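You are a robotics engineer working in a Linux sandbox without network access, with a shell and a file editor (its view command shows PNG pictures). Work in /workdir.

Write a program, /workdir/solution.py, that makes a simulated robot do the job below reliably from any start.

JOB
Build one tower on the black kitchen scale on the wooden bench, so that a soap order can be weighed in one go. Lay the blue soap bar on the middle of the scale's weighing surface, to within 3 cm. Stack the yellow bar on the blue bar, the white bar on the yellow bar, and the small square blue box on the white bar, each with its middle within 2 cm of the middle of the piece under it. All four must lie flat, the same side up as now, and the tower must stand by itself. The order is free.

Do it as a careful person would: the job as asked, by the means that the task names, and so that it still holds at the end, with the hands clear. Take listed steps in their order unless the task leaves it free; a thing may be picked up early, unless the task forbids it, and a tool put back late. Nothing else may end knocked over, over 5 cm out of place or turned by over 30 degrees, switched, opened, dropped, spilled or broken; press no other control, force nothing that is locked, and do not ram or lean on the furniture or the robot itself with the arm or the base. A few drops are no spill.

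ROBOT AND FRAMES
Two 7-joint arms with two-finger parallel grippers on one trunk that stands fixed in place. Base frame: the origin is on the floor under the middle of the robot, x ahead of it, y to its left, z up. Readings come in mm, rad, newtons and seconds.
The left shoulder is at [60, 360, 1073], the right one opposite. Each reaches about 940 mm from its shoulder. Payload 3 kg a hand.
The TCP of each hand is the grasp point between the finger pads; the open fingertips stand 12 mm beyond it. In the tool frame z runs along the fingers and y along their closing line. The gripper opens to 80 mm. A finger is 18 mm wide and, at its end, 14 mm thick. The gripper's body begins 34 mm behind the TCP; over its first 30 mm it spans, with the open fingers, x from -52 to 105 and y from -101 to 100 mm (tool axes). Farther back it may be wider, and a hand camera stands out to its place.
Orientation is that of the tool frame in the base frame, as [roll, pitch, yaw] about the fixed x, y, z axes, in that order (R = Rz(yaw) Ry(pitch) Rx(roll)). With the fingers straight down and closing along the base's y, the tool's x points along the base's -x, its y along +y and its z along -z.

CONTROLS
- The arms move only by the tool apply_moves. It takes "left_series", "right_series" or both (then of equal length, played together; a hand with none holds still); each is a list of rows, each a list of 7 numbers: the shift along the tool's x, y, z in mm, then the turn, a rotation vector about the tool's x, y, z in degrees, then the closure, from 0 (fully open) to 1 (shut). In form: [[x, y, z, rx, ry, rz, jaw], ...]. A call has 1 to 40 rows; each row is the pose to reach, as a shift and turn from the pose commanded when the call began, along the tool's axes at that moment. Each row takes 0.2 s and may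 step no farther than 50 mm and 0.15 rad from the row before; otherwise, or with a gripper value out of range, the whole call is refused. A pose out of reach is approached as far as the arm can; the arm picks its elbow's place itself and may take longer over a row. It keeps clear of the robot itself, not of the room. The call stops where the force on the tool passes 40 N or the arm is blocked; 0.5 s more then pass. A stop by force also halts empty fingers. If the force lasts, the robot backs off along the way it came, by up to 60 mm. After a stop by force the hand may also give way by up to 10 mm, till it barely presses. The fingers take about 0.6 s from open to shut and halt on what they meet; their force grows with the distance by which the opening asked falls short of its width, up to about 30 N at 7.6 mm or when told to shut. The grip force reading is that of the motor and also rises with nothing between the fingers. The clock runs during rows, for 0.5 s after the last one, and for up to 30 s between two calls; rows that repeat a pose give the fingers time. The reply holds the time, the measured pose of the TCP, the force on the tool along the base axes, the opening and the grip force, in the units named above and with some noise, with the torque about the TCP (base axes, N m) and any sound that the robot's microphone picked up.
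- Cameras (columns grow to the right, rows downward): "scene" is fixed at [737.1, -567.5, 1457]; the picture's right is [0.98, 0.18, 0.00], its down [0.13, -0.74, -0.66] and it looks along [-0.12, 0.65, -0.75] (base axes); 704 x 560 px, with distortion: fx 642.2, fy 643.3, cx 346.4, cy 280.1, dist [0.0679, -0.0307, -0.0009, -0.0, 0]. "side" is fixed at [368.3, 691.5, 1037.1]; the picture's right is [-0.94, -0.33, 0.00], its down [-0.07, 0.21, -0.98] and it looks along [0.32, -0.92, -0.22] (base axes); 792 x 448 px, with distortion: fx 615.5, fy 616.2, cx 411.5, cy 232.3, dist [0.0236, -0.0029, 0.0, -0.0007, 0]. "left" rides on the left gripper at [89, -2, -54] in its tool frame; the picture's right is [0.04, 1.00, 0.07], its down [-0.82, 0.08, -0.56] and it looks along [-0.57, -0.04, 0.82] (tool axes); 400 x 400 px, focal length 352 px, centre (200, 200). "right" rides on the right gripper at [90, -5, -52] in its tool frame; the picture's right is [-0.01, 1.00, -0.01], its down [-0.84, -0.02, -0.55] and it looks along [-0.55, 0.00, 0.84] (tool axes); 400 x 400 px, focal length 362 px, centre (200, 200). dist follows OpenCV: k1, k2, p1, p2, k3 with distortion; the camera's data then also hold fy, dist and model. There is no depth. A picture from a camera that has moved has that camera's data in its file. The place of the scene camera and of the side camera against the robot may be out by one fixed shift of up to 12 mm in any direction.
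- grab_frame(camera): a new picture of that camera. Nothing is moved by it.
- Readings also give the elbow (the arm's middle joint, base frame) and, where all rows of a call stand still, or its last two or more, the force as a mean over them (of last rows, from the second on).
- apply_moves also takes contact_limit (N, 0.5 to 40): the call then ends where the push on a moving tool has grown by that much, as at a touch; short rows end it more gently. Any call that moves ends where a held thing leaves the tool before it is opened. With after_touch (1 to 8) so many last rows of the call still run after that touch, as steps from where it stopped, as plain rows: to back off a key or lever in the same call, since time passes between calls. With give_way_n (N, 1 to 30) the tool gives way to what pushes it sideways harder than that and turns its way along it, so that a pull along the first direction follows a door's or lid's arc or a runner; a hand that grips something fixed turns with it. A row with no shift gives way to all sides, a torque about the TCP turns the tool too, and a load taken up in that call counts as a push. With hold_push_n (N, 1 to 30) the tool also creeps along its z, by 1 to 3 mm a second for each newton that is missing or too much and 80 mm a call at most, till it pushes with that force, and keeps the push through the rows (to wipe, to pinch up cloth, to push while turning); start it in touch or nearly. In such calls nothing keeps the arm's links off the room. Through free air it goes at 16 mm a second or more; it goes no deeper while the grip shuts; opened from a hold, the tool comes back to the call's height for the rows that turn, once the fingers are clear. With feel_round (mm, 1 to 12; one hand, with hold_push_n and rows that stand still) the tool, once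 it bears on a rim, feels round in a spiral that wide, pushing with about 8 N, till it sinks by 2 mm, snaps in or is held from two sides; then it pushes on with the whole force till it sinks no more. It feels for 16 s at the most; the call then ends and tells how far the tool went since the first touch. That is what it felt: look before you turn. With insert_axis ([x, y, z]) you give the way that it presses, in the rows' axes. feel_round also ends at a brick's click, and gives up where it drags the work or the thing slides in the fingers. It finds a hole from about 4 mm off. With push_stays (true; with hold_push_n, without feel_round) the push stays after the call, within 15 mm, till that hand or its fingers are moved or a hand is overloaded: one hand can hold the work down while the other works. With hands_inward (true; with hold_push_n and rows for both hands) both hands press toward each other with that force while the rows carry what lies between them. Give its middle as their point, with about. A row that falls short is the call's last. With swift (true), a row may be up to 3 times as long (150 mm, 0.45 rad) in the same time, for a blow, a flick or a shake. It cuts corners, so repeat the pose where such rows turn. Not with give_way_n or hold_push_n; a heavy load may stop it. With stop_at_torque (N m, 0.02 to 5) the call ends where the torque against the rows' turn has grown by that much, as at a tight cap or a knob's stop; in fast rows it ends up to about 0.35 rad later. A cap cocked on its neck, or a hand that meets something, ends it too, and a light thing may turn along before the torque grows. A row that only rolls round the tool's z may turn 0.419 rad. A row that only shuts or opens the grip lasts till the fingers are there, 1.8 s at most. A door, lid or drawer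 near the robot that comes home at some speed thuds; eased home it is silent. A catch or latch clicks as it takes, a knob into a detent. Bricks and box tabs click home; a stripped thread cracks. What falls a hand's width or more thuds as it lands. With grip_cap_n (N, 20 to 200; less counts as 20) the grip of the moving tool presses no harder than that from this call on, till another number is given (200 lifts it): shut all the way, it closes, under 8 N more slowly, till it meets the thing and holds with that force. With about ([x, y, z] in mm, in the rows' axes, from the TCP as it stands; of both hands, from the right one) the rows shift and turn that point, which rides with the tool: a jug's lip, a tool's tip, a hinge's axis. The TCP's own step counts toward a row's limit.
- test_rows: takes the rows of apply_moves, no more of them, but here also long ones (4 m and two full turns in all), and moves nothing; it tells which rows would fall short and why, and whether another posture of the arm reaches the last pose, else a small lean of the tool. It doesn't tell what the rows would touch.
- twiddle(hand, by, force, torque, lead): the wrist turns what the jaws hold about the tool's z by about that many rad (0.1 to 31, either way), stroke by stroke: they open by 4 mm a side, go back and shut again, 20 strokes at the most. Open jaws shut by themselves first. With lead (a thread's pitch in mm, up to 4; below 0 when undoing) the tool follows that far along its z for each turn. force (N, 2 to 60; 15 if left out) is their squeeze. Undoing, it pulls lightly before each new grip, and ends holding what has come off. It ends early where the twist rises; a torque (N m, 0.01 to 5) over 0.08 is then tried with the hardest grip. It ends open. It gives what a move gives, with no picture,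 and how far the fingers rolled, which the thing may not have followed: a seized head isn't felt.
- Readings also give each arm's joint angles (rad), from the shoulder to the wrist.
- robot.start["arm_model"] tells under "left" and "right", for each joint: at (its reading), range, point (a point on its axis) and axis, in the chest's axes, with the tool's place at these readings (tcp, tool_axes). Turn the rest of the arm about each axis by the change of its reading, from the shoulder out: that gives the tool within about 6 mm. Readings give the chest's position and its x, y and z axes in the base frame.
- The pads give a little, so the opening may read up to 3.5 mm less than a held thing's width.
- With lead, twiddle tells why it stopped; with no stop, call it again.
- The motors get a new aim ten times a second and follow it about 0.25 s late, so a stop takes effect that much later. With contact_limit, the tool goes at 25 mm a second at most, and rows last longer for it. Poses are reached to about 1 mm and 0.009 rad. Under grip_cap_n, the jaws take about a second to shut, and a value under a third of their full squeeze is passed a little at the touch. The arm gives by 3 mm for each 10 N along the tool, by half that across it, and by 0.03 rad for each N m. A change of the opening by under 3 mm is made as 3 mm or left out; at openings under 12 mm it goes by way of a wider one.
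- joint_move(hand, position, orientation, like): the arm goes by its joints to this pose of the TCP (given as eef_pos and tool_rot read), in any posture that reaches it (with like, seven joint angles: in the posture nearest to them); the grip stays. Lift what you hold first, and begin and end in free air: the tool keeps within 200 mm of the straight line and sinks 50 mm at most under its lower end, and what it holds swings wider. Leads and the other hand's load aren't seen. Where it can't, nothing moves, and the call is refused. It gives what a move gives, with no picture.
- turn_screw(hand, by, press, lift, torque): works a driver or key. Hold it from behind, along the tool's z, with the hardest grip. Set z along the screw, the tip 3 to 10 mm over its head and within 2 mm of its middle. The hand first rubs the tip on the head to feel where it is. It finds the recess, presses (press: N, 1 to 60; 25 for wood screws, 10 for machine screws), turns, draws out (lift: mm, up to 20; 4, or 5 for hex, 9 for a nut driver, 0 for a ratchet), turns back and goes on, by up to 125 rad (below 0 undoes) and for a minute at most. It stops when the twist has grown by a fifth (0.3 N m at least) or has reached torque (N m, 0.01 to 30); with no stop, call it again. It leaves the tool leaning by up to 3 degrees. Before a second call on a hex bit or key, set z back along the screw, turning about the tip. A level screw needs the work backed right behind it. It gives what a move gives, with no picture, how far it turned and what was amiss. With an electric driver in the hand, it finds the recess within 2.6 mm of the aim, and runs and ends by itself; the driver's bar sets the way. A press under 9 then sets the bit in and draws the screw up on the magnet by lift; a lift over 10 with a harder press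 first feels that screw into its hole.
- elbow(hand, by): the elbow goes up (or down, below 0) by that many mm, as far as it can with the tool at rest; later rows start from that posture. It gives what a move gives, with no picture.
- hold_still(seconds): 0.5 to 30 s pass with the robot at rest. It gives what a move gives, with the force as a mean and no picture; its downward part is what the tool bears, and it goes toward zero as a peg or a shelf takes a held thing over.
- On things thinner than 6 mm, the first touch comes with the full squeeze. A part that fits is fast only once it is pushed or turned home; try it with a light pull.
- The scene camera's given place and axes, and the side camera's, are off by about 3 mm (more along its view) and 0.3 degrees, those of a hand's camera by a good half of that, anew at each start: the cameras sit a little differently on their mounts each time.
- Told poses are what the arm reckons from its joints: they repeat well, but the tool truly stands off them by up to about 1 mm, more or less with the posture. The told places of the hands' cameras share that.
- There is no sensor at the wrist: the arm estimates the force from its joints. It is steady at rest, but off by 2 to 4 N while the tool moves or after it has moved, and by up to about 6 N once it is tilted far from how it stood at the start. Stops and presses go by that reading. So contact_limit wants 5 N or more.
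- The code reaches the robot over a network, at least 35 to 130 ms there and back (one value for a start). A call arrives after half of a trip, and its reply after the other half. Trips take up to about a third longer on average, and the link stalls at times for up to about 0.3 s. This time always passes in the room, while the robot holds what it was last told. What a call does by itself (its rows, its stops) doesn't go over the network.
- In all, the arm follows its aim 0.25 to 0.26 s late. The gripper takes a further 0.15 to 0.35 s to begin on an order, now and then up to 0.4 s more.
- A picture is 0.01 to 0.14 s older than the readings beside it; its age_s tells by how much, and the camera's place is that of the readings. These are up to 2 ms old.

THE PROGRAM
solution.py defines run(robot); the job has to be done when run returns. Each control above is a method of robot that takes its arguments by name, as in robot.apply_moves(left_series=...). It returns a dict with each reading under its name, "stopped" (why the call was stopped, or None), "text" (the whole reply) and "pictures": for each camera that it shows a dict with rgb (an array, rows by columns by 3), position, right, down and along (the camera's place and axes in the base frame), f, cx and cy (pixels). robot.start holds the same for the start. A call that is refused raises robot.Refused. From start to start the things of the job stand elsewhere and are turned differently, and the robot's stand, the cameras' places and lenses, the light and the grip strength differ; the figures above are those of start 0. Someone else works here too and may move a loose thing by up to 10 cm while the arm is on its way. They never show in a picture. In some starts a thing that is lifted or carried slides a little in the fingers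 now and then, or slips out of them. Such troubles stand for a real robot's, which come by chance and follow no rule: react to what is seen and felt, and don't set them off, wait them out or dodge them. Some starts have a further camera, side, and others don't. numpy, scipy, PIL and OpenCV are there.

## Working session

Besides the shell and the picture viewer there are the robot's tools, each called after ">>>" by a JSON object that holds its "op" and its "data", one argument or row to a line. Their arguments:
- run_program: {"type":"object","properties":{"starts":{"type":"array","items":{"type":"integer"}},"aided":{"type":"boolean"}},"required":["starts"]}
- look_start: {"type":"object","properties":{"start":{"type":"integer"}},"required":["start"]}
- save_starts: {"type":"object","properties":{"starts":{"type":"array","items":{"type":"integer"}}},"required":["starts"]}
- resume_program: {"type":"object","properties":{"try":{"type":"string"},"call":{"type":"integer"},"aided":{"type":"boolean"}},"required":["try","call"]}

Start 0 reads:
time: 0.0
left_eef_pos: [626.1, 221.6, 1056.6]
left_tool_rot: [-3.142, 0.0, 3.141]
left_ft_force: [0.0, 0.0, 0.0]
left_torque: [0.0, 0.0, 0.0]
left_finger_gap: 79.9
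left_gripper_force: 0.0
left_joint angles: [0.141, 0.117, 0.101, 1.96, -0.014, 1.065, 0.248]
left_elbow: [176.0, 335.1, 1377.1]
right_eef_pos: [490.3, -266.0, 1010.6]
right_tool_rot: [-3.141, 0.0, 3.14]
right_ft_force: [0.0, 0.0, 0.0]
right_torque: [0.0, 0.0, 0.0]
right_finger_gap: 79.9
right_gripper_force: 0.2
right_joint angles: [0.108, -0.243, 0.106, 2.505, 0.033, 0.88, 0.19]
right_elbow: [63.0, -351.0, 1398.9]
chest position: [-0.0, -0.0, 1073.0]
chest axes: [[1.0, -0.0003, 0.0], [0.0003, 1.0, 0.0], [0.0, 0.0, 1.0]]
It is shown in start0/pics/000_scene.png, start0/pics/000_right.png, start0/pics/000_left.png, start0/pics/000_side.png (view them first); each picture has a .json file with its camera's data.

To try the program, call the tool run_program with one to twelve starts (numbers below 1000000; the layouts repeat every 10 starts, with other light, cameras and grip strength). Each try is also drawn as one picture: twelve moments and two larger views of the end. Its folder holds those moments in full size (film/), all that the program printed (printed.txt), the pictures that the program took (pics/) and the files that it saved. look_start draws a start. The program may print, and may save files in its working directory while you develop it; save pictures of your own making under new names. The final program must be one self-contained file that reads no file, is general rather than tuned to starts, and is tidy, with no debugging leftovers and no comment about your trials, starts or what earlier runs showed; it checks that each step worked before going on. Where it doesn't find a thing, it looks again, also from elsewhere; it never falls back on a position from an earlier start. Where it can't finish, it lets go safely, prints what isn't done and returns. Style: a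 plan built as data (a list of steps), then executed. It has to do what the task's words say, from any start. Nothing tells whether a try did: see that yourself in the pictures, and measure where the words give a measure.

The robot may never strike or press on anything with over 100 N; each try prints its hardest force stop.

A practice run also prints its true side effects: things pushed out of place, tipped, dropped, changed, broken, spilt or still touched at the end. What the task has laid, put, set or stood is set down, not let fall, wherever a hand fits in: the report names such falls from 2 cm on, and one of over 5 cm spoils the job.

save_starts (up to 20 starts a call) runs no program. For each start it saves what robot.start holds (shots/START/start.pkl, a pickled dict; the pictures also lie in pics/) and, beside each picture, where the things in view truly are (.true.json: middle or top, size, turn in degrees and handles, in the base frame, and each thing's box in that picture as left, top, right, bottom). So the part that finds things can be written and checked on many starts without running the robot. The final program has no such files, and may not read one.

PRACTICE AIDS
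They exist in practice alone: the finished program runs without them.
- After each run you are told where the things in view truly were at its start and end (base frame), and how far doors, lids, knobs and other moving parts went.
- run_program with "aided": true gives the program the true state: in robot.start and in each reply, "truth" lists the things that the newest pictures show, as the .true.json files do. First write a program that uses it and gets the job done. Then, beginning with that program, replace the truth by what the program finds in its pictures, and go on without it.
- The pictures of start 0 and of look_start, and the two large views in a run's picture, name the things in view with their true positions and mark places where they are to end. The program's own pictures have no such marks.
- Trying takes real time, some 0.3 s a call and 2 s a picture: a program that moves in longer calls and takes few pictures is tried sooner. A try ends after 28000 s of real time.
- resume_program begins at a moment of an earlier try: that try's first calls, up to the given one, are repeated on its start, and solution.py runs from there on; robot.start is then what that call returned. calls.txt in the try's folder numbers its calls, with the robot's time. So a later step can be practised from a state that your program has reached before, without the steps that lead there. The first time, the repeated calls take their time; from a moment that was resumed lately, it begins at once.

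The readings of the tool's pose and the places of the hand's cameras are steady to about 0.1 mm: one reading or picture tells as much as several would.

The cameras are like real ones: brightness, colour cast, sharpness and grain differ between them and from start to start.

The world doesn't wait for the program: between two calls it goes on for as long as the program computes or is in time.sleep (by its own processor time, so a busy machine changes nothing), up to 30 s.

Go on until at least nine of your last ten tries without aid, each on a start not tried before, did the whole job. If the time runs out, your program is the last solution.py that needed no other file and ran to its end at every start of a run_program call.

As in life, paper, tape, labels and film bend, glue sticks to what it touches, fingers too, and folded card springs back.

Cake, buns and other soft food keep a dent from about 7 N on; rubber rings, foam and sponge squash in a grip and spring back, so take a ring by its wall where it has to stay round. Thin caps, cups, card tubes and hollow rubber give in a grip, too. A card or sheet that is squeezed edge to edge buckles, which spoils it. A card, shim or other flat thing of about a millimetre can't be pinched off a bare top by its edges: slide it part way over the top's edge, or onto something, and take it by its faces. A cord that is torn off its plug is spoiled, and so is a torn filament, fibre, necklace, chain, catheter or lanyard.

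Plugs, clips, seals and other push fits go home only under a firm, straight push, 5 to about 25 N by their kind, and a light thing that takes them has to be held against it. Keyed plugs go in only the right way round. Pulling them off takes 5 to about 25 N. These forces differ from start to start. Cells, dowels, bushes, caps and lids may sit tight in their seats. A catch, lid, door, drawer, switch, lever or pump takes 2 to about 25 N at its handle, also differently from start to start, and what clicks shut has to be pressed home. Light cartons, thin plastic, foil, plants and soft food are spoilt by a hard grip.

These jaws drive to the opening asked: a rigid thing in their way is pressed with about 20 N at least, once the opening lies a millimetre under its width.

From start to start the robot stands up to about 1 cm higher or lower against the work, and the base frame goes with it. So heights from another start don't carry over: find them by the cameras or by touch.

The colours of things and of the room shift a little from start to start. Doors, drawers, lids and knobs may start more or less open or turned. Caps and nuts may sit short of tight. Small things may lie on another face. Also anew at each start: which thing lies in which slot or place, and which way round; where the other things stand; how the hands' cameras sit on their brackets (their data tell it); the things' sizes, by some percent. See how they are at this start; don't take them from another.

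```bash
cd /workdir; ls -laR . | head -60; cat start0/pics/*.json; nproc; python3 -V
```

```text
.:
total 16
drwxr-xr-x  4 agent agent 4096 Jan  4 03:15 .
drwxr-xr-x 22 root  root  4096 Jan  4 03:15 ..
drwxr-xr-x  2 agent agent 4096 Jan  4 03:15 pics
drwxr-xr-x  3 agent agent 4096 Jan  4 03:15 start0

./pics:
total 8
drwxr-xr-x 2 agent agent 4096 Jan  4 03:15 .
drwxr-xr-x 4 agent agent 4096 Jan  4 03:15 ..

./start0:
total 12
drwxr-xr-x 3 agent agent 4096 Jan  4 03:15 .
drwxr-xr-x 4 agent agent 4096 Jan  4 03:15 ..
drwxr-xr-x 2 agent agent 4096 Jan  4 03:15 pics

./start0/pics:
total 1368
drwxr-xr-x 2 agent agent   4096 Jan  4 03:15 .
drwxr-xr-x 3 agent agent   4096 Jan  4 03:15 ..
-rw-r--r-- 1 agent agent    198 Jan  1  1970 000_left.json
-rw-r--r-- 1 agent agent 181550 Jan  1  1970 000_left.png
-rw-r--r-- 1 agent agent    198 Jan  1  1970 000_right.json
-rw-r--r-- 1 agent agent 211263 Jan  1  1970 000_right.png
-rw-r--r-- 1 agent agent    273 Jan  1  1970 000_scene.json
-rw-r--r-- 1 agent agent 545746 Jan  1  1970 000_scene.png
-rw-r--r-- 1 agent agent    273 Jan  1  1970 000_side.json
-rw-r--r-- 1 agent agent 427755 Jan  1  1970 000_side.png
{"position": [537.8, 220.9, 1110.2], "right": [-0.0457, 0.9961, -0.0756], "down": [0.8217, 0.0805, 0.5643], "along": [0.5681, -0.0362, -0.8221], "f": 352.4, "cx": 200.0, "cy": 200.0, "age_s": 0.052}{"position": [401.1, -271.2, 1062.2], "right": [0.0146, 0.9998, 0.0092], "down": [0.8376, -0.0173, 0.5461], "along": [0.5462, -0.0002, -0.8377], "f": 361.6, "cx": 200.0, "cy": 200.0, "age_s": 0.032}{"position": [737.1, -567.5, 1457.0], "right": [0.9843, 0.1763, 0.0], "down": [0.1329, -0.7418, -0.6574], "along": [-0.1159, 0.6471, -0.7536], "f": 642.2, "cx": 346.4, "cy": 280.1, "fy": 643.3, "dist": [0.0679, -0.0307, -0.0009, -0.0, 0], "model":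 "radial", "age_s": 0.103}{"position": [368.3, 691.5, 1037.1], "right": [-0.9445, -0.3284, 0.0], "down": [-0.0719, 0.2069, -0.9757], "along": [0.3204, -0.9216, -0.2191], "f": 615.5, "cx": 411.5, "cy": 232.3, "fy": 616.2, "dist": [0.0236, -0.0029, 0.0, -0.0007, 0], "model": "radial", "age_s": 0.064}2
Python 3.13.15
```

View /workdir/start0/pics/000_scene.png

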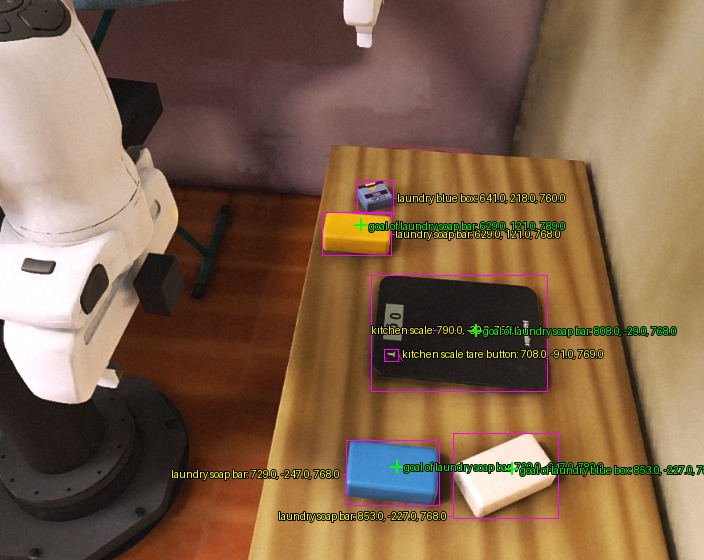

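View /workdir/start0/pics/000_right.png

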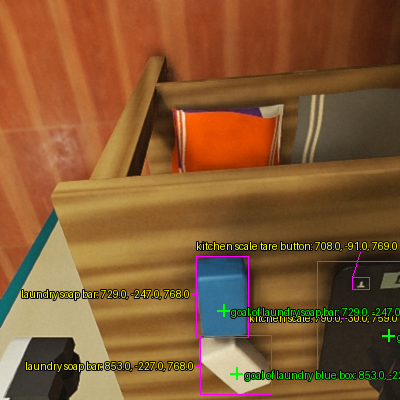

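View /workdir/start0/pics/000_left.png

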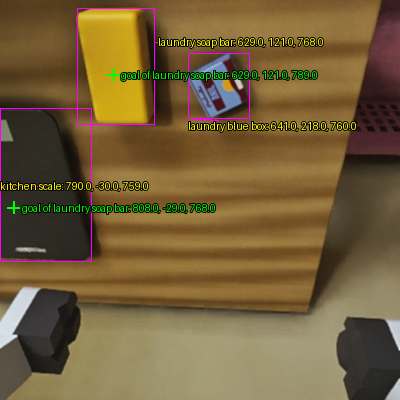

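View /workdir/start0/pics/000_side.png

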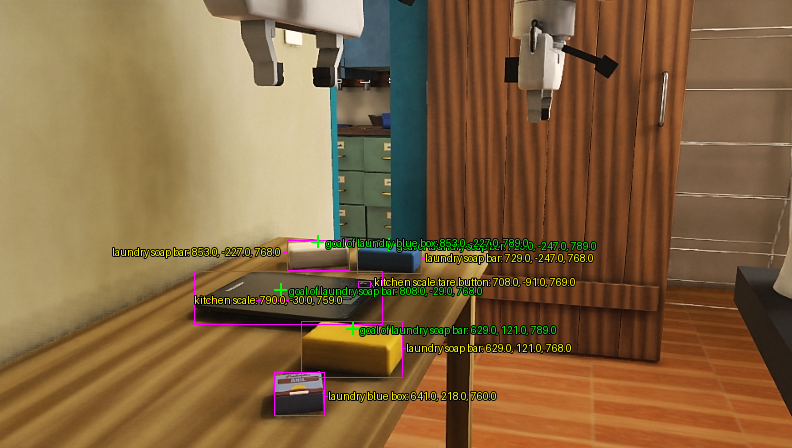

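>>> {"op": "save_starts", "data": {
  "starts": [0,1,2,3,4,5,6,7,8,9,10,11,12,13,14,15,16,17,18,19]
}}

```text
shots/0: start.pkl, pics/000_scene.true.json, pics/000_right.true.json, pics/000_left.true.json, pics/000_side.true.json
shots/1: start.pkl, pics/000_scene.true.json, pics/000_right.true.json, pics/000_left.true.json, pics/000_side.true.json
shots/2: start.pkl, pics/000_scene.true.json, pics/000_right.true.json, pics/000_left.true.json, pics/000_side.true.json
shots/3: start.pkl, pics/000_scene.true.json, pics/000_right.true.json, pics/000_left.true.json, pics/000_side.true.json
shots/4: start.pkl, pics/000_scene.true.json, pics/000_right.true.json, pics/000_left.true.json, pics/000_side.true.json
shots/5: start.pkl, pics/000_scene.true.json, pics/000_right.true.json, pics/000_left.true.json, pics/000_side.true.json
shots/6: start.pkl, pics/000_scene.true.json, pics/000_right.true.json, pics/000_left.true.json, pics/000_side.true.json
shots/7: start.pkl, pics/000_scene.true.json, pics/000_right.true.json, pics/000_left.true.json, pics/000_side.true.json
shots/8: start.pkl, pics/000_scene.true.json, pics/000_right.true.json, pics/000_left.true.json, pics/000_side.true.json
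shots/9: start.pkl, pics/000_scene.true.json, pics/000_right.true.json, pics/000_left.true.json, pics/000_side.true.json
shots/10: start.pkl, pics/000_scene.true.json, pics/000_right.true.json, pics/000_left.true.json, pics/000_side.true.json
shots/11: start.pkl, pics/000_scene.true.json, pics/000_right.true.json, pics/000_left.true.json, pics/000_side.true.json
shots/12: start.pkl, pics/000_scene.true.json, pics/000_right.true.json, pics/000_left.true.json, pics/000_side.true.json
shots/13: start.pkl, pics/000_scene.true.json, pics/000_right.true.json, pics/000_left.true.json, pics/000_side.true.json
shots/14: start.pkl, pics/000_scene.true.json, pics/000_right.true.json, pics/000_left.true.json, pics/000_side.true.json
shots/15: start.pkl, pics/000_scene.true.json, pics/000_right.true.json, pics/000_left.true.json, pics/000_side.true.json
shots/16: start.pkl, pics/000_scene.true.json, pics/000_right.true.json, pics/000_left.true.json, pics/000_side.true.json
shots/17: start.pkl, pics/000_scene.true.json, pics/000_right.true.json, pics/000_left.true.json, pics/000_side.true.json
shots/18: start.pkl, pics/000_scene.true.json, pics/000_right.true.json, pics/000_left.true.json, pics/000_side.true.json
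shots/19: start.pkl, pics/000_scene.true.json, pics/000_right.true.json, pics/000_left.true.json, pics/000_side.true.json
```

```bash
cd /workdir; ls shots/0 shots/0/pics; cat shots/0/pics/000_scene.true.json; echo; python3 -c "
import pickle
d=pickle.load(open('shots/0/start.pkl','rb'))
for k,v in d.items():
    if k=='pictures':
        for c,p in v.items(): print(c,{a:(b.shape if hasattr(b,'shape') and a=='rgb' else b) for a,b in p.items()})
    else: print(k,repr(v))
"
```

```text
shots/0:
pics
start.pkl

shots/0/pics:
000_left.json
000_left.png
000_left.true.json
000_right.json
000_right.png
000_right.true.json
000_scene.json
000_scene.png
000_scene.true.json
000_side.json
000_side.png
000_side.true.json
{"time_s": 0.0, "things": [{"name": "laundry soap bar", "centre": [729.0, -247.0, 768.0], "size": [100.0, 55.0, 36.0], "yaw": -176.0, "tilt": 0, "foot_top_z": [750.0, 786.0], "box": [346, 440, 439, 505]}, {"name": "kitchen scale pan", "top": [808.0, -29.0, 768.0], "size": [146.0, 140.0], "yaw": -86.0}, {"name": "laundry soap bar", "centre": [629.0, 121.0, 768.0], "size": [100.0, 55.0, 36.0], "yaw": -176.0, "tilt": 0, "foot_top_z": [750.0, 786.0], "box": [322, 212, 391, 255]}, {"name": "laundry soap bar", "centre": [853.0, -227.0, 768.0], "size": [100.0, 55.0, 36.0], "yaw": -146.0, "tilt": 0, "foot_top_z": [750.0, 786.0], "box": [453, 433, 558, 518]}, {"name": "laundry blue box", "centre": [641.0, 218.0, 760.0], "size": [45.0, 45.0, 20.0], "yaw": -149.0, "tilt": 0, "foot_top_z": [750.0, 770.0], "box": [357, 180, 393, 213]}, {"name": "kitchen scale tare button", "centre": [708.0, -91.0, 769.0], "handles": [[708.0, -91.0, 771.0]], "moves": "slides", "axis": [0.0, 0.0, -1.0], "now": -0.0, "shut_open": [0.0, 2.0], "box": [384, 349, 398, 361]}, {"name": "kitchen scale",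 "centre": [790.0, -30.0, 759.0], "size": [170.0, 220.0, 18.0], "yaw": -86.0, "tilt": 0, "foot_top_z": [750.0, 768.0], "box": [371, 275, 547, 391]}]}
stopped None
text 'time: 0.0\nleft_eef_pos: [626.1, 221.6, 1056.6]\nleft_tool_rot: [-3.142, 0.0, 3.141]\nleft_ft_force: [0.0, 0.0, 0.0]\nleft_torque: [0.0, 0.0, 0.0]\nleft_finger_gap: 79.9\nleft_gripper_force: 0.0\nleft_joint angles: [0.141, 0.117, 0.101, 1.96, -0.014, 1.065, 0.248]\nleft_elbow: [176.0, 335.1, 1377.1]\nright_eef_pos: [490.3, -266.0, 1010.6]\nright_tool_rot: [-3.141, 0.0, 3.14]\nright_ft_force: [0.0, 0.0, 0.0]\nright_torque: [0.0, 0.0, 0.0]\nright_finger_gap: 79.9\nright_gripper_force: 0.2\nright_joint angles: [0.108, -0.243, 0.106, 2.505, 0.033, 0.88, 0.19]\nright_elbow: [63.0, -351.0, 1398.9]\nchest position: [-0.0, -0.0, 1073.0]\nchest axes: [[1.0, -0.0003, 0.0], [0.0003, 1.0, 0.0], [0.0, 0.0, 1.0]]'
time 0.0
left_eef_pos [626.1, 221.6, 1056.6]
left_tool_rot [-3.142, 0.0, 3.141]
left_ft_force [0.0, 0.0, 0.0]
left_torque [0.0, 0.0, 0.0]
left_finger_gap 79.9
left_gripper_force 0.0
left_joint angles [0.141, 0.117, 0.101, 1.96, -0.014, 1.065, 0.248]
left_elbow [176.0, 335.1, 1377.1]
right_eef_pos [490.3, -266.0, 1010.6]
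right_tool_rot [-3.141, 0.0, 3.14]
right_ft_force [0.0, 0.0, 0.0]
right_torque [0.0, 0.0, 0.0]
right_finger_gap 79.9
right_gripper_force 0.2
right_joint angles [0.108, -0.243, 0.106, 2.505, 0.033, 0.88, 0.19]
right_elbow [63.0, -351.0, 1398.9]
chest position [-0.0, -0.0, 1073.0]
chest axes [[1.0, -0.0003, 0.0], [0.0003, 1.0, 0.0], [0.0, 0.0, 1.0]]
scene {'position': array([ 737.1, -567.5, 1457. ]), 'right': array([0.9843, 0.1763, 0.    ]), 'down': array([ 0.1329, -0.7418, -0.6574]), 'along': array([-0.1159,  0.6471, -0.7536]), 'f': 642.2, 'cx': 346.4, 'cy': 280.1, 'fy': 643.3, 'dist': array([ 0.0679, -0.0307, -0.0009, -0.    ,  0.    ]), 'model': 'radial', 'age_s': 0.103, 'rgb': (560, 704, 3)}
right {'position': array([ 401.1, -271.2, 1062.2]), 'right': array([0.0146, 0.9998, 0.0092]), 'down': array([ 0.8376, -0.0173,  0.5461]), 'along': array([ 5.462e-01, -2.000e-04, -8.377e-01]), 'f': 361.6, 'cx': 200.0, 'cy': 200.0, 'age_s': 0.032, 'rgb': (400, 400, 3)}
left {'position': array([ 537.8,  220.9, 1110.2]), 'right': array([-0.0457,  0.9961, -0.0756]), 'down': array([0.8217, 0.0805, 0.5643]), 'along': array([ 0.5681, -0.0362, -0.8221]), 'f': 352.4, 'cx': 200.0, 'cy': 200.0, 'age_s': 0.052, 'rgb': (400, 400, 3)}
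side {'position': array([ 368.3,  691.5, 1037.1]), 'right': array([-0.9445, -0.3284,  0.    ]), 'down': array([-0.0719,  0.2069, -0.9757]), 'along': array([ 0.3204, -0.9216, -0.2191]), 'f': 615.5, 'cx': 411.5, 'cy': 232.3, 'fy': 616.2, 'dist': array([ 0.0236, -0.0029,  0.    , -0.0007,  0.    ]), 'model': 'radial', 'age_s': 0.064, 'rgb': (448, 792, 3)}
arm_model {'left': {'at': [0.1412, 0.11676, 0.10175, 1.95966, -0.01361, 1.06552, 0.24836], 'range': [[-2.86234, 2.86234], [-1.72788, 1.72788], [-2.86234, 2.86234], [0.10472, 3.03687], [-2.86234, 2.86234], [-0.57596, 3.12414], [-3.64774, 2.07694]], 'point': [[60.0, 360.0, 0.0], [60.0, 360.0, 0.0], [96.4, 354.8, 313.8], [176.0, 335.0, 304.3], [540.7, 243.5, 190.7], [540.7, 243.5, 190.7], [626.0, 221.9, 83.8]], 'axis': [[0.0, 0.0, -1.0], [0.1408, 0.99, 0.0], [-0.1153, 0.0164, -0.9932], [0.2399, 0.9707, -0.0118], [-0.8482, 0.2155, 0.4837], [0.2463, 0.9692, 0.0], [-0.0004, 0.0, 1.0]], 'slides': [False, False, False, False, False, False, False], 'tcp': [626.0, 221.8, -16.2], 'tool_axes': [[-1.0, 0.0005, -0.0004], [0.0005, 1.0, 0.0], [0.0004, 0.0, -1.0]]}, 'right': {'at': [0.10821, -0.24243, 0.10594, 2.50437, 0.03316, 0.87877, 0.19076], 'range': [[-2.86234, 2.86234], [-1.72788, 1.72788], [-2.86234, 2.86234], [0.10472, 3.03687], [-2.86234, 2.86234], [-0.57596, 3.12414], [-3.64774, 2.07694]], 'point': [[60.0, -360.0, 0.0], [60.0, -360.0, 0.0], [-15.4, -368.2, 306.8], [62.8, -350.9, 326.5], [404.3, -282.4, 144.8], [404.3, -282.4, 144.8], [490.7, -265.8, 37.8]], 'axis': [[0.0, 0.0, 1.0], [-0.1081, 0.9941, 0.0], [-0.2386, -0.0259, 0.9708], [-0.2096, 0.9775, -0.0254], [0.7559, 0.1455, -0.6383], [-0.1889, 0.982, 0.0001], [-0.0003, 0.0, -1.0]], 'slides': [False, False, False, False, False, False, False], 'tcp': [490.6, -265.8, -62.2], 'tool_axes':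 [[-1.0, 0.0007, 0.0003], [0.0007, 1.0, 0.0], [-0.0003, 0.0, -1.0]]}}
```

```bash
cd /workdir; mkdir -p dev; cat > dev/summ.py <<'E'
import pickle, json, glob, sys, numpy as np, cv2
for s in range(20):
    d=pickle.load(open(f'shots/{s}/start.pkl','rb'))
    P=d['pictures']
    print('==',s,list(P), 'L',d['left_eef_pos'],d['left_tool_rot'],'R',d['right_eef_pos'],d['right_tool_rot'], 'scene',P['scene']['position'],P['scene']['rgb'].shape,P['scene']['f'], 'chest',d['chest position'])
    seen={}
    for c in P:
        for t in json.load(open(f'shots/{s}/pics/000_{c}.true.json'))['things']:
            k=(t['name'],tuple(t.get('centre',t.get('top'))))
            seen.setdefault(k,[t,[]])[1].append(c)
    for k,(t,cs) in seen.items(): print('   ',k,t.get('size'),t.get('yaw'),t.get('foot_top_z'),cs)
for g in range(2):
    ims=[]
    for s in range(g*10,g*10+10):
        d=pickle.load(open(f'shots/{s}/start.pkl','rb'))
        im=d['pictures']['scene']['rgb'][...,::-1].copy()
        im=cv2.resize(im,(560,446)); cv2.putText(im,str(s),(5,25),0,1,(0,255,0),2); ims.append(im)
    ims+= [ims[0]*0]*2
    cv2.imwrite(f'dev/m{g}.png',np.vstack([np.hstack(ims[i*4:i*4+4]) for i in range(3)]))
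E
python3 dev/summ.py
```

```text
== 0 ['scene', 'right', 'left', 'side'] L [626.1, 221.6, 1056.6] [-3.142, 0.0, 3.141] R [490.3, -266.0, 1010.6] [-3.141, 0.0, 3.14] scene [ 737.1 -567.5 1457. ] (560, 704, 3) 642.2 chest [-0.0, -0.0, 1073.0]
    ('laundry soap bar', (729.0, -247.0, 768.0)) [100.0, 55.0, 36.0] -176.0 [750.0, 786.0] ['scene', 'right', 'left', 'side']
    ('kitchen scale pan', (808.0, -29.0, 768.0)) [146.0, 140.0] -86.0 None ['scene', 'right', 'left', 'side']
    ('laundry soap bar', (629.0, 121.0, 768.0)) [100.0, 55.0, 36.0] -176.0 [750.0, 786.0] ['scene', 'right', 'left', 'side']
    ('laundry soap bar', (853.0, -227.0, 768.0)) [100.0, 55.0, 36.0] -146.0 [750.0, 786.0] ['scene', 'right', 'left', 'side']
    ('laundry blue box', (641.0, 218.0, 760.0)) [45.0, 45.0, 20.0] -149.0 [750.0, 770.0] ['scene', 'right', 'left', 'side']
    ('kitchen scale tare button', (708.0, -91.0, 769.0)) None None None ['scene', 'right', 'left', 'side']
    ('kitchen scale', (790.0, -30.0, 759.0)) [170.0, 220.0, 18.0] -86.0 [750.0, 768.0] ['scene', 'right', 'left', 'side']
== 1 ['scene', 'right', 'left', 'side'] L [643.1, 248.5, 980.4] [-3.142, 0.0, -3.141] R [615.1, -244.0, 1023.8] [3.14, 0.002, 3.138] scene [ 732.9 -748.9 1756. ] (560, 704, 3) 775.3 chest [0.0, 0.1, 1073.0]
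    ('laundry soap bar', (636.0, -212.0, 776.0)) [100.0, 55.0, 36.0] 178.0 [758.0, 794.0] ['scene', 'right', 'left', 'side']
    ('kitchen scale pan', (785.0, -50.0, 776.0)) [146.0, 140.0] -92.0 None ['scene', 'right', 'left', 'side']
    ('laundry soap bar', (678.0, 147.0, 776.0)) [100.0, 55.0, 36.0] 178.0 [758.0, 794.0] ['scene', 'right', 'left', 'side']
    ('laundry soap bar', (794.0, -240.0, 776.0)) [100.0, 55.0, 36.0] -152.0 [758.0, 794.0] ['scene', 'right', 'left', 'side']
    ('laundry blue box', (583.0, 231.0, 768.0)) [45.0, 45.0, 20.0] 125.0 [758.0, 778.0] ['scene', 'right', 'left', 'side']
    ('kitchen scale tare button', (679.0, -101.0, 777.0)) None None None ['scene', 'right', 'left', 'side']
    ('kitchen scale', (767.0, -49.0, 767.0)) [170.0, 220.0, 18.0] -92.0 [758.0, 776.0] ['scene', 'right', 'left', 'side']
== 2 ['scene', 'right', 'left', 'side'] L [492.5, 205.7, 991.6] [-3.14, -0.002, 3.14] R [518.4, -243.1, 991.3] [3.141, 0.0, 3.14] scene [ 765.9 -706.8 1295.4] (560, 704, 3) 662.5 chest [0.0, 0.1, 1072.8]
    ('laundry soap bar', (603.0, -227.0, 761.0)) [100.0, 55.0, 36.0] -178.0 [743.0, 779.0] ['scene', 'right', 'left', 'side']
    ('kitchen scale pan', (774.0, -71.0, 761.0)) [146.0, 140.0] -88.0 None ['scene', 'right', 'left', 'side']
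    ('laundry soap bar', (712.0, 121.0, 761.0)) [100.0, 55.0, 36.0] -178.0 [743.0, 779.0] ['scene', 'right', 'left', 'side']
    ('laundry soap bar', (871.0, -220.0, 761.0)) [100.0, 55.0, 36.0] -148.0 [743.0, 779.0] ['scene', 'right', 'left', 'side']
    ('laundry blue box', (606.0, 194.0, 753.0)) [45.0, 45.0, 20.0] -154.0 [743.0, 763.0] ['scene', 'right', 'left', 'side']
    ('kitchen scale tare button', (671.0, -129.0, 762.0)) None None None ['scene', 'right', 'left', 'side']
    ('kitchen scale', (756.0, -71.0, 752.0)) [170.0, 220.0, 18.0] -88.0 [743.0, 761.0] ['scene', 'right', 'left', 'side']
== 3 ['scene', 'right', 'left', 'side'] L [592.2, 294.3, 1043.0] [3.142, 0.0, -3.141] R [499.0, -219.2, 1031.0] [-3.14, 0.002, 3.142] scene [ 737.4 -487.1 1483.7] (560, 704, 3) 696.9 chest [0.0, -0.2, 1072.9]
    ('laundry soap bar', (654.0, -164.0, 769.0)) [100.0, 55.0, 36.0] -176.0 [751.0, 787.0] ['scene', 'right', 'left', 'side']
    ('kitchen scale pan', (810.0, 8.0, 769.0)) [146.0, 140.0] -86.0 None ['scene', 'right', 'left', 'side']
    ('laundry soap bar', (660.0, 177.0, 769.0)) [100.0, 55.0, 36.0] -176.0 [751.0, 787.0] ['scene', 'right', 'left', 'side']
    ('laundry soap bar', (864.0, -151.0, 769.0)) [100.0, 55.0, 36.0] -146.0 [751.0, 787.0] ['scene', 'right', 'left', 'side']
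    ('laundry blue box', (582.0, 329.0, 761.0)) [45.0, 45.0, 20.0] 123.0 [751.0, 771.0] ['scene', 'right', 'left', 'side']
    ('kitchen scale tare button', (711.0, -55.0, 770.0)) None None None ['scene', 'right', 'left', 'side']
    ('kitchen scale', (792.0, 6.0, 760.0)) [170.0, 220.0, 18.0] -86.0 [751.0, 769.0] ['scene', 'right', 'left', 'side']
== 4 ['scene', 'right', 'left', 'side'] L [481.7, 57.3, 998.4] [3.142, 0.0, -3.142] R [545.7, -341.2, 1049.6] [-3.142, 0.0, 3.142] scene [ 459.2  510.2 1826.9] (560, 704, 3) 745.1 chest [-0.2, -0.0, 1072.9]
    ('laundry soap bar', (709.0, -332.0, 770.0)) [100.0, 55.0, 36.0] 176.0 [752.0, 788.0] ['scene', 'right', 'left', 'side']
    ('kitchen scale pan', (795.0, -139.0, 770.0)) [146.0, 140.0] -94.0 None ['scene', 'right', 'left', 'side']
    ('laundry soap bar', (659.0, 40.0, 770.0)) [100.0, 55.0, 36.0] 176.0 [752.0, 788.0] ['scene', 'right', 'left', 'side']
    ('laundry soap bar', (850.0, -297.0, 770.0)) [100.0, 55.0, 36.0] -154.0 [752.0, 788.0] ['scene', 'right', 'left', 'side']
    ('laundry blue box', (606.0, 123.0, 762.0)) [45.0, 45.0, 20.0] 174.0 [752.0, 772.0] ['scene', 'right', 'left', 'side']
    ('kitchen scale tare button', (687.0, -187.0, 771.0)) None None None ['scene', 'right', 'left', 'side']
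    ('kitchen scale', (777.0, -138.0, 761.0)) [170.0, 220.0, 18.0] -94.0 [752.0, 770.0] ['scene', 'right', 'left', 'side']
== 5 ['scene', 'right', 'left', 'side'] L [636.6, 160.5, 968.9] [3.141, 0.0, 3.141] R [603.4, -287.2, 1021.4] [-3.141, 0.0, -3.142] scene [ 732.1 -465.1 1553.5] (560, 704, 3) 636.9 chest [-0.0, 0.1, 1073.1]
    ('laundry soap bar', (683.0, -255.0, 768.0)) [100.0, 55.0, 36.0] -179.0 [750.0, 786.0] ['scene', 'right', 'left', 'side']
    ('kitchen scale pan', (800.0, -46.0, 768.0)) [146.0, 140.0] -89.0 None ['scene', 'right', 'left', 'side']
    ('laundry soap bar', (685.0, 147.0, 768.0)) [100.0, 55.0, 36.0] -179.0 [750.0, 786.0] ['scene', 'right', 'left', 'side']
    ('laundry soap bar', (848.0, -238.0, 768.0)) [100.0, 55.0, 36.0] -149.0 [750.0, 786.0] ['scene', 'right', 'left', 'side']
    ('laundry blue box', (668.0, 236.0, 760.0)) [45.0, 45.0, 20.0] 78.0 [750.0, 770.0] ['scene', 'right', 'left', 'side']
    ('kitchen scale tare button', (697.0, -102.0, 769.0)) None None None ['scene', 'right', 'left', 'side']
    ('kitchen scale', (782.0, -46.0, 759.0)) [170.0, 220.0, 18.0] -89.0 [750.0, 768.0] ['scene', 'right', 'left', 'side']
== 6 ['scene', 'right', 'left', 'side'] L [579.8, 198.7, 1056.1] [3.141, -0.002, -3.142] R [524.1, -308.0, 991.6] [-3.141, 0.0, -3.141] scene [ 790.4 -663.4 1363.2] (560, 704, 3) 593.7 chest [0.1, 0.0, 1073.3]
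    ('laundry soap bar', (631.0, -278.0, 762.0)) [100.0, 55.0, 36.0] 177.0 [744.0, 780.0] ['scene', 'right', 'left', 'side']
    ('kitchen scale pan', (761.0, -86.0, 762.0)) [146.0, 140.0] -93.0 None ['scene', 'right', 'left', 'side']
    ('laundry soap bar', (598.0, 84.0, 762.0)) [100.0, 55.0, 36.0] 177.0 [744.0, 780.0] ['scene', 'right', 'left', 'side']
    ('laundry soap bar', (811.0, -276.0, 762.0)) [100.0, 55.0, 36.0] -153.0 [744.0, 780.0] ['scene', 'right', 'left', 'side']
    ('laundry blue box', (581.0, 193.0, 754.0)) [45.0, 45.0, 20.0] -45.0 [744.0, 764.0] ['scene', 'right', 'left', 'side']
    ('kitchen scale tare button', (654.0, -135.0, 763.0)) None None None ['scene', 'right', 'left', 'side']
    ('kitchen scale', (743.0, -85.0, 753.0)) [170.0, 220.0, 18.0] -93.0 [744.0, 762.0] ['scene', 'right', 'left', 'side']
== 7 ['scene', 'right', 'left', 'side'] L [509.8, 225.3, 1042.9] [3.141, 0.0, -3.141] R [556.1, -296.4, 999.2] [3.141, 0.0, 3.141] scene [ 850.6 -435.1 1542.1] (560, 704, 3) 582.7 chest [0.2, 0.1, 1073.1]
    ('laundry soap bar', (569.0, -178.0, 773.0)) [100.0, 55.0, 36.0] -179.0 [755.0, 791.0] ['scene', 'right', 'left', 'side']
    ('kitchen scale pan', (760.0, -26.0, 773.0)) [146.0, 140.0] -89.0 None ['scene', 'right', 'left', 'side']
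    ('laundry soap bar', (619.0, 151.0, 773.0)) [100.0, 55.0, 36.0] -179.0 [755.0, 791.0] ['scene', 'right', 'left', 'side']
    ('laundry soap bar', (825.0, -217.0, 773.0)) [100.0, 55.0, 36.0] -149.0 [755.0, 791.0] ['scene', 'right', 'left', 'side']
    ('laundry blue box', (647.0, 233.0, 765.0)) [45.0, 45.0, 20.0] 93.0 [755.0, 775.0] ['scene', 'right', 'left', 'side']
    ('kitchen scale tare button', (658.0, -83.0, 774.0)) None None None ['scene', 'right', 'left', 'side']
    ('kitchen scale', (742.0, -26.0, 764.0)) [170.0, 220.0, 18.0] -89.0 [755.0, 773.0] ['scene', 'right', 'left', 'side']
== 8 ['scene', 'right', 'left', 'side'] L [531.0, 193.7, 987.1] [-3.142, 0.0, -3.141] R [547.4, -189.8, 1041.3] [3.141, 0.0, -3.142] scene [ 862.  -429.9 1493.3] (560, 704, 3) 629.0 chest [-0.1, 0.1, 1073.0]
    ('laundry soap bar', (768.0, -198.0, 759.0)) [100.0, 55.0, 36.0] -177.0 [741.0, 777.0] ['scene', 'right', 'left', 'side']
    ('kitchen scale pan', (791.0, 20.0, 759.0)) [146.0, 140.0] -87.0 None ['scene', 'right', 'left', 'side']
    ('laundry soap bar', (644.0, 193.0, 759.0)) [100.0, 55.0, 36.0] -177.0 [741.0, 777.0] ['scene', 'right', 'left', 'side']
    ('laundry soap bar', (886.0, -151.0, 759.0)) [100.0, 55.0, 36.0] -147.0 [741.0, 777.0] ['scene', 'right', 'left', 'side']
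    ('laundry blue box', (574.0, 290.0, 751.0)) [45.0, 45.0, 20.0] -91.0 [741.0, 761.0] ['scene', 'right', 'left', 'side']
    ('kitchen scale tare button', (690.0, -40.0, 760.0)) None None None ['scene', 'right', 'left', 'side']
    ('kitchen scale', (773.0, 20.0, 750.0)) [170.0, 220.0, 18.0] -87.0 [741.0, 759.0] ['scene', 'right', 'left', 'side']
== 9 ['scene', 'right', 'left', 'side'] L [579.7, 175.8, 1072.4] [3.142, 0.0, -3.142] R [502.3, -213.3, 993.2] [3.141, 0.0, 3.141] scene [ 687.5 -649.2 1312.8] (560, 704, 3) 640.2 chest [-0.2, -0.0, 1073.0]
    ('laundry soap bar', (572.0, -152.0, 773.0)) [100.0, 55.0, 36.0] -179.0 [755.0, 791.0] ['scene', 'right', 'left', 'side']
    ('kitchen scale pan', (761.0, -22.0, 773.0)) [146.0, 140.0] -89.0 None ['scene', 'right', 'left', 'side']
    ('laundry soap bar', (640.0, 156.0, 773.0)) [100.0, 55.0, 36.0] -179.0 [755.0, 791.0] ['scene', 'right', 'left', 'side']
    ('laundry soap bar', (828.0, -178.0, 773.0)) [100.0, 55.0, 36.0] -149.0 [755.0, 791.0] ['scene', 'right', 'left', 'side']
    ('laundry blue box', (561.0, 278.0, 765.0)) [45.0, 45.0, 20.0] 144.0 [755.0, 775.0] ['scene', 'right', 'left', 'side']
    ('kitchen scale tare button', (658.0, -79.0, 774.0)) None None None ['scene', 'right', 'left', 'side']
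    ('kitchen scale', (743.0, -22.0, 764.0)) [170.0, 220.0, 18.0] -89.0 [755.0, 773.0] ['scene', 'right', 'left', 'side']
== 10 ['scene', 'right', 'left', 'side'] L [484.1, 203.3, 997.2] [-3.14, -0.005, 3.14] R [466.9, -300.7, 1053.3] [-3.141, 0.0, 3.141] scene [ 848.1  643.3 1307.5] (560, 704, 3) 651.2 chest [0.0, -0.1, 1073.0]
    ('laundry soap bar', (729.0, -247.0, 768.0)) [100.0, 55.0, 36.0] -176.0 [750.0, 786.0] ['scene', 'right', 'left', 'side']
    ('kitchen scale pan', (808.0, -29.0, 768.0)) [146.0, 140.0] -86.0 None ['scene', 'right', 'left', 'side']
    ('laundry soap bar', (629.0, 121.0, 768.0)) [100.0, 55.0, 36.0] -176.0 [750.0, 786.0] ['scene', 'right', 'left', 'side']
    ('laundry soap bar', (853.0, -227.0, 768.0)) [100.0, 55.0, 36.0] -146.0 [750.0, 786.0] ['scene', 'right', 'left', 'side']
    ('laundry blue box', (641.0, 218.0, 760.0)) [45.0, 45.0, 20.0] -149.0 [750.0, 770.0] ['scene', 'right', 'left', 'side']
    ('kitchen scale tare button', (708.0, -91.0, 769.0)) None None None ['scene', 'right', 'left', 'side']
== 11 ['scene', 'right', 'left', 'side'] L [583.8, 259.8, 997.7] [-3.141, 0.0, 3.142] R [568.9, -311.4, 1058.5] [3.141, 0.0, 3.141] scene [ 775.3  598.8 1341.4] (560, 704, 3) 615.5 chest [-0.0, 0.1, 1073.0]
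    ('laundry soap bar', (636.0, -212.0, 776.0)) [100.0, 55.0, 36.0] 178.0 [758.0, 794.0] ['scene', 'right', 'left', 'side']
    ('kitchen scale pan', (785.0, -50.0, 776.0)) [146.0, 140.0] -92.0 None ['scene', 'right', 'left', 'side']
    ('laundry soap bar', (678.0, 147.0, 776.0)) [100.0, 55.0, 36.0] 178.0 [758.0, 794.0] ['scene', 'right', 'left', 'side']
    ('laundry soap bar', (794.0, -239.0, 776.0)) [100.0, 55.0, 36.0] -152.0 [758.0, 794.0] ['scene', 'right', 'left', 'side']
    ('laundry blue box', (583.0, 232.0, 768.0)) [45.0, 45.0, 20.0] 125.0 [758.0, 778.0] ['scene', 'right', 'left', 'side']
    ('kitchen scale tare button', (679.0, -101.0, 777.0)) None None None ['scene', 'right', 'left', 'side']
    ('kitchen scale', (767.0, -49.0, 767.0)) [170.0, 220.0, 18.0] -92.0 [758.0, 776.0] ['scene', 'right', 'left', 'side']
== 12 ['scene', 'right', 'left', 'side'] L [509.5, 141.5, 985.4] [-3.142, 0.0, -3.141] R [594.9, -286.0, 1060.9] [-3.142, 0.0, 3.142] scene [ 744.6 -663.5 1372.2] (560, 704, 3) 642.5 chest [0.1, 0.0, 1073.0]
    ('laundry soap bar', (603.0, -227.0, 761.0)) [100.0, 55.0, 36.0] -178.0 [743.0, 779.0] ['scene', 'right', 'left', 'side']
    ('kitchen scale pan', (774.0, -71.0, 761.0)) [146.0, 140.0] -88.0 None ['scene', 'right', 'left', 'side']
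    ('laundry soap bar', (711.0, 121.0, 761.0)) [100.0, 55.0, 36.0] -178.0 [743.0, 779.0] ['scene', 'right', 'left', 'side']
    ('laundry soap bar', (871.0, -220.0, 761.0)) [100.0, 55.0, 36.0] -148.0 [743.0, 779.0] ['scene', 'right', 'left', 'side']
    ('laundry blue box', (606.0, 194.0, 753.0)) [45.0, 45.0, 20.0] -154.0 [743.0, 763.0] ['scene', 'right', 'left', 'side']
    ('kitchen scale tare button', (671.0, -128.0, 762.0)) None None None ['scene', 'right', 'left', 'side']
    ('kitchen scale', (756.0, -71.0, 752.0)) [170.0, 220.0, 18.0] -88.0 [743.0, 761.0] ['scene', 'right', 'left', 'side']
== 13 ['scene', 'right', 'left', 'side'] L [497.9, 257.3, 979.5] [-3.142, 0.0, 3.141] R [481.2, -180.2, 1006.8] [-3.141, 0.0, 3.142] scene [ 747.8 -399.3 1557.9] (560, 704, 3) 681.3 chest [-0.0, -0.1, 1072.9]
    ('laundry soap bar', (654.0, -164.0, 769.0)) [100.0, 55.0, 36.0] -176.0 [751.0, 787.0] ['scene', 'right', 'left', 'side']
    ('kitchen scale pan', (810.0, 8.0, 769.0)) [146.0, 140.0] -86.0 None ['scene', 'right', 'left', 'side']
    ('laundry soap bar', (660.0, 177.0, 769.0)) [100.0, 55.0, 36.0] -176.0 [751.0, 787.0] ['scene', 'right', 'left', 'side']
    ('laundry soap bar', (864.0, -151.0, 769.0)) [100.0, 55.0, 36.0] -146.0 [751.0, 787.0] ['scene', 'right', 'left', 'side']
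    ('laundry blue box', (582.0, 329.0, 761.0)) [45.0, 45.0, 20.0] 123.0 [751.0, 771.0] ['scene', 'right', 'left', 'side']
    ('kitchen scale tare button', (711.0, -55.0, 770.0)) None None None ['scene', 'right', 'left', 'side']
    ('kitchen scale', (792.0, 6.0, 760.0)) [170.0, 220.0, 18.0] -86.0 [751.0, 769.0] ['scene', 'right', 'left', 'side']
== 14 ['scene', 'right', 'left', 'side'] L [406.2, 63.1, 1065.4] [3.141, 0.002, 3.141] R [543.0, -345.2, 988.3] [-3.142, 0.0, 3.142] scene [ 711.4  537.9 1345.6] (560, 704, 3) 665.5 chest [0.1, 0.1, 1072.9]
    ('laundry soap bar', (709.0, -332.0, 770.0)) [100.0, 55.0, 36.0] 176.0 [752.0, 788.0] ['scene', 'right', 'left', 'side']
    ('kitchen scale pan', (795.0, -139.0, 770.0)) [146.0, 140.0] -94.0 None ['scene', 'right', 'left', 'side']
    ('laundry soap bar', (659.0, 40.0, 770.0)) [100.0, 55.0, 36.0] 176.0 [752.0, 788.0] ['scene', 'right', 'left', 'side']
    ('laundry soap bar', (850.0, -297.0, 770.0)) [100.0, 55.0, 36.0] -154.0 [752.0, 788.0] ['scene', 'right', 'left', 'side']
    ('laundry blue box', (606.0, 123.0, 762.0)) [45.0, 45.0, 20.0] 174.0 [752.0, 772.0] ['scene', 'right', 'left', 'side']
    ('kitchen scale tare button', (687.0, -187.0, 771.0)) None None None ['scene', 'right', 'left', 'side']
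    ('kitchen scale', (777.0, -138.0, 761.0)) [170.0, 220.0, 18.0] -94.0 [752.0, 770.0] ['scene', 'right', 'left', 'side']
== 15 ['scene', 'right', 'left', 'side'] L [532.6, 144.4, 963.1] [-3.14, 0.0, -3.138] R [578.6, -249.8, 1031.0] [3.141, 0.0, -3.139] scene [ 869.5 -456.3 1530.2] (560, 704, 3) 657.8 chest [0.0, -0.1, 1073.1]
    ('laundry soap bar', (684.0, -254.0, 768.0)) [100.0, 55.0, 36.0] -179.0 [750.0, 786.0] ['scene', 'right', 'left', 'side']
    ('kitchen scale pan', (800.0, -45.0, 768.0)) [146.0, 140.0] -89.0 None ['scene', 'right', 'left', 'side']
    ('laundry soap bar', (685.0, 148.0, 768.0)) [100.0, 55.0, 36.0] -179.0 [750.0, 786.0] ['scene', 'right', 'left', 'side']
    ('laundry soap bar', (848.0, -238.0, 768.0)) [100.0, 55.0, 36.0] -149.0 [750.0, 786.0] ['scene', 'right', 'left', 'side']
    ('laundry blue box', (668.0, 236.0, 760.0)) [45.0, 45.0, 20.0] 78.0 [750.0, 770.0] ['scene', 'right', 'left', 'side']
    ('kitchen scale tare button', (697.0, -101.0, 769.0)) None None None ['scene', 'right', 'left', 'side']
    ('kitchen scale', (782.0, -45.0, 759.0)) [170.0, 220.0, 18.0] -89.0 [750.0, 768.0] ['scene', 'right', 'left', 'side']
== 16 ['scene', 'right', 'left', 'side'] L [488.8, 161.1, 1062.1] [-3.14, 0.0, 3.14] R [533.3, -309.3, 981.5] [3.141, 0.0, -3.142] scene [ 736.9 -590.4 1464.8] (560, 704, 3) 576.6 chest [-0.1, 0.0, 1073.2]
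    ('laundry soap bar', (632.0, -278.0, 762.0)) [100.0, 55.0, 36.0] 177.0 [744.0, 780.0] ['scene', 'right', 'left', 'side']
    ('kitchen scale pan', (761.0, -86.0, 762.0)) [146.0, 140.0] -93.0 None ['scene', 'right', 'left', 'side']
    ('laundry soap bar', (598.0, 84.0, 762.0)) [100.0, 55.0, 36.0] 177.0 [744.0, 780.0] ['scene', 'right', 'left', 'side']
    ('laundry soap bar', (811.0, -276.0, 762.0)) [100.0, 55.0, 36.0] -153.0 [744.0, 780.0] ['scene', 'right', 'left', 'side']
    ('laundry blue box', (581.0, 193.0, 754.0)) [45.0, 45.0, 20.0] -45.0 [744.0, 764.0] ['scene', 'right', 'left', 'side']
    ('kitchen scale tare button', (654.0, -135.0, 763.0)) None None None ['scene', 'right', 'left', 'side']
    ('kitchen scale', (743.0, -85.0, 753.0)) [170.0, 220.0, 18.0] -93.0 [744.0, 762.0] ['scene', 'right', 'left', 'side']
== 17 ['scene', 'right', 'left', 'side'] L [525.6, 174.5, 1032.1] [3.141, 0.0, 3.14] R [580.8, -243.5, 1017.4] [-3.141, 0.0, 3.14] scene [ 674.5  613.7 1407.8] (560, 704, 3) 700.8 chest [0.1, -0.0, 1073.1]
    ('laundry soap bar', (569.0, -178.0, 773.0)) [100.0, 55.0, 36.0] -179.0 [755.0, 791.0] ['scene', 'right', 'left', 'side']
    ('kitchen scale pan', (760.0, -26.0, 773.0)) [146.0, 140.0] -89.0 None ['scene', 'right', 'left', 'side']
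    ('laundry soap bar', (619.0, 151.0, 773.0)) [100.0, 55.0, 36.0] -179.0 [755.0, 791.0] ['scene', 'right', 'left', 'side']
    ('laundry soap bar', (824.0, -218.0, 773.0)) [100.0, 55.0, 36.0] -149.0 [755.0, 791.0] ['scene', 'right', 'left', 'side']
    ('laundry blue box', (647.0, 233.0, 765.0)) [45.0, 45.0, 20.0] 93.0 [755.0, 775.0] ['scene', 'right', 'left', 'side']
    ('kitchen scale tare button', (658.0, -83.0, 774.0)) None None None ['scene', 'right', 'left', 'side']
    ('kitchen scale', (742.0, -26.0, 764.0)) [170.0, 220.0, 18.0] -89.0 [755.0, 773.0] ['scene', 'right', 'left', 'side']
== 18 ['scene', 'right', 'left', 'side'] L [497.0, 158.6, 1049.0] [-3.14, 0.002, 3.141] R [586.8, -229.1, 995.2] [-3.142, 0.002, 3.141] scene [ 789.9 -501.6 1448.1] (560, 704, 3) 679.3 chest [0.1, -0.1, 1073.0]
    ('laundry soap bar', (768.0, -198.0, 759.0)) [100.0, 55.0, 36.0] -177.0 [741.0, 777.0] ['scene', 'right', 'left', 'side']
    ('kitchen scale pan', (791.0, 21.0, 759.0)) [146.0, 140.0] -87.0 None ['scene', 'right', 'left', 'side']
    ('laundry soap bar', (644.0, 194.0, 759.0)) [100.0, 55.0, 36.0] -177.0 [741.0, 777.0] ['scene', 'right', 'left', 'side']
    ('laundry soap bar', (886.0, -151.0, 759.0)) [100.0, 55.0, 36.0] -147.0 [741.0, 777.0] ['scene', 'right', 'left', 'side']
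    ('laundry blue box', (574.0, 290.0, 751.0)) [45.0, 45.0, 20.0] -91.0 [741.0, 761.0] ['scene', 'right', 'left', 'side']
    ('kitchen scale tare button', (690.0, -39.0, 760.0)) None None None ['scene', 'right', 'left', 'side']
    ('kitchen scale', (773.0, 20.0, 750.0)) [170.0, 220.0, 18.0] -87.0 [741.0, 759.0] ['scene', 'right', 'left', 'side']
== 19 ['scene', 'right', 'left', 'side'] L [601.3, 227.0, 1007.7] [-3.141, 0.0, 3.138] R [481.7, -267.8, 995.4] [3.141, 0.0, 3.14] scene [ 634.9 -909.1 1576.6] (560, 704, 3) 767.6 chest [-0.1, -0.0, 1073.0]
    ('laundry soap bar', (572.0, -152.0, 773.0)) [100.0, 55.0, 36.0] -179.0 [755.0, 791.0] ['scene', 'right', 'left', 'side']
    ('kitchen scale pan', (761.0, -22.0, 773.0)) [146.0, 140.0] -89.0 None ['scene', 'right', 'left', 'side']
    ('laundry soap bar', (640.0, 156.0, 773.0)) [100.0, 55.0, 36.0] -179.0 [755.0, 791.0] ['scene', 'right', 'left', 'side']
    ('laundry soap bar', (828.0, -178.0, 773.0)) [100.0, 55.0, 36.0] -149.0 [755.0, 791.0] ['scene', 'right', 'left', 'side']
    ('laundry blue box', (561.0, 278.0, 765.0)) [45.0, 45.0, 20.0] 144.0 [755.0, 775.0] ['scene', 'right', 'left', 'side']
    ('kitchen scale tare button', (658.0, -79.0, 774.0)) None None None ['scene', 'right', 'left', 'side']
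    ('kitchen scale', (743.0, -22.0, 764.0)) [170.0, 220.0, 18.0] -89.0 [755.0, 773.0] ['scene', 'right', 'left', 'side']
```

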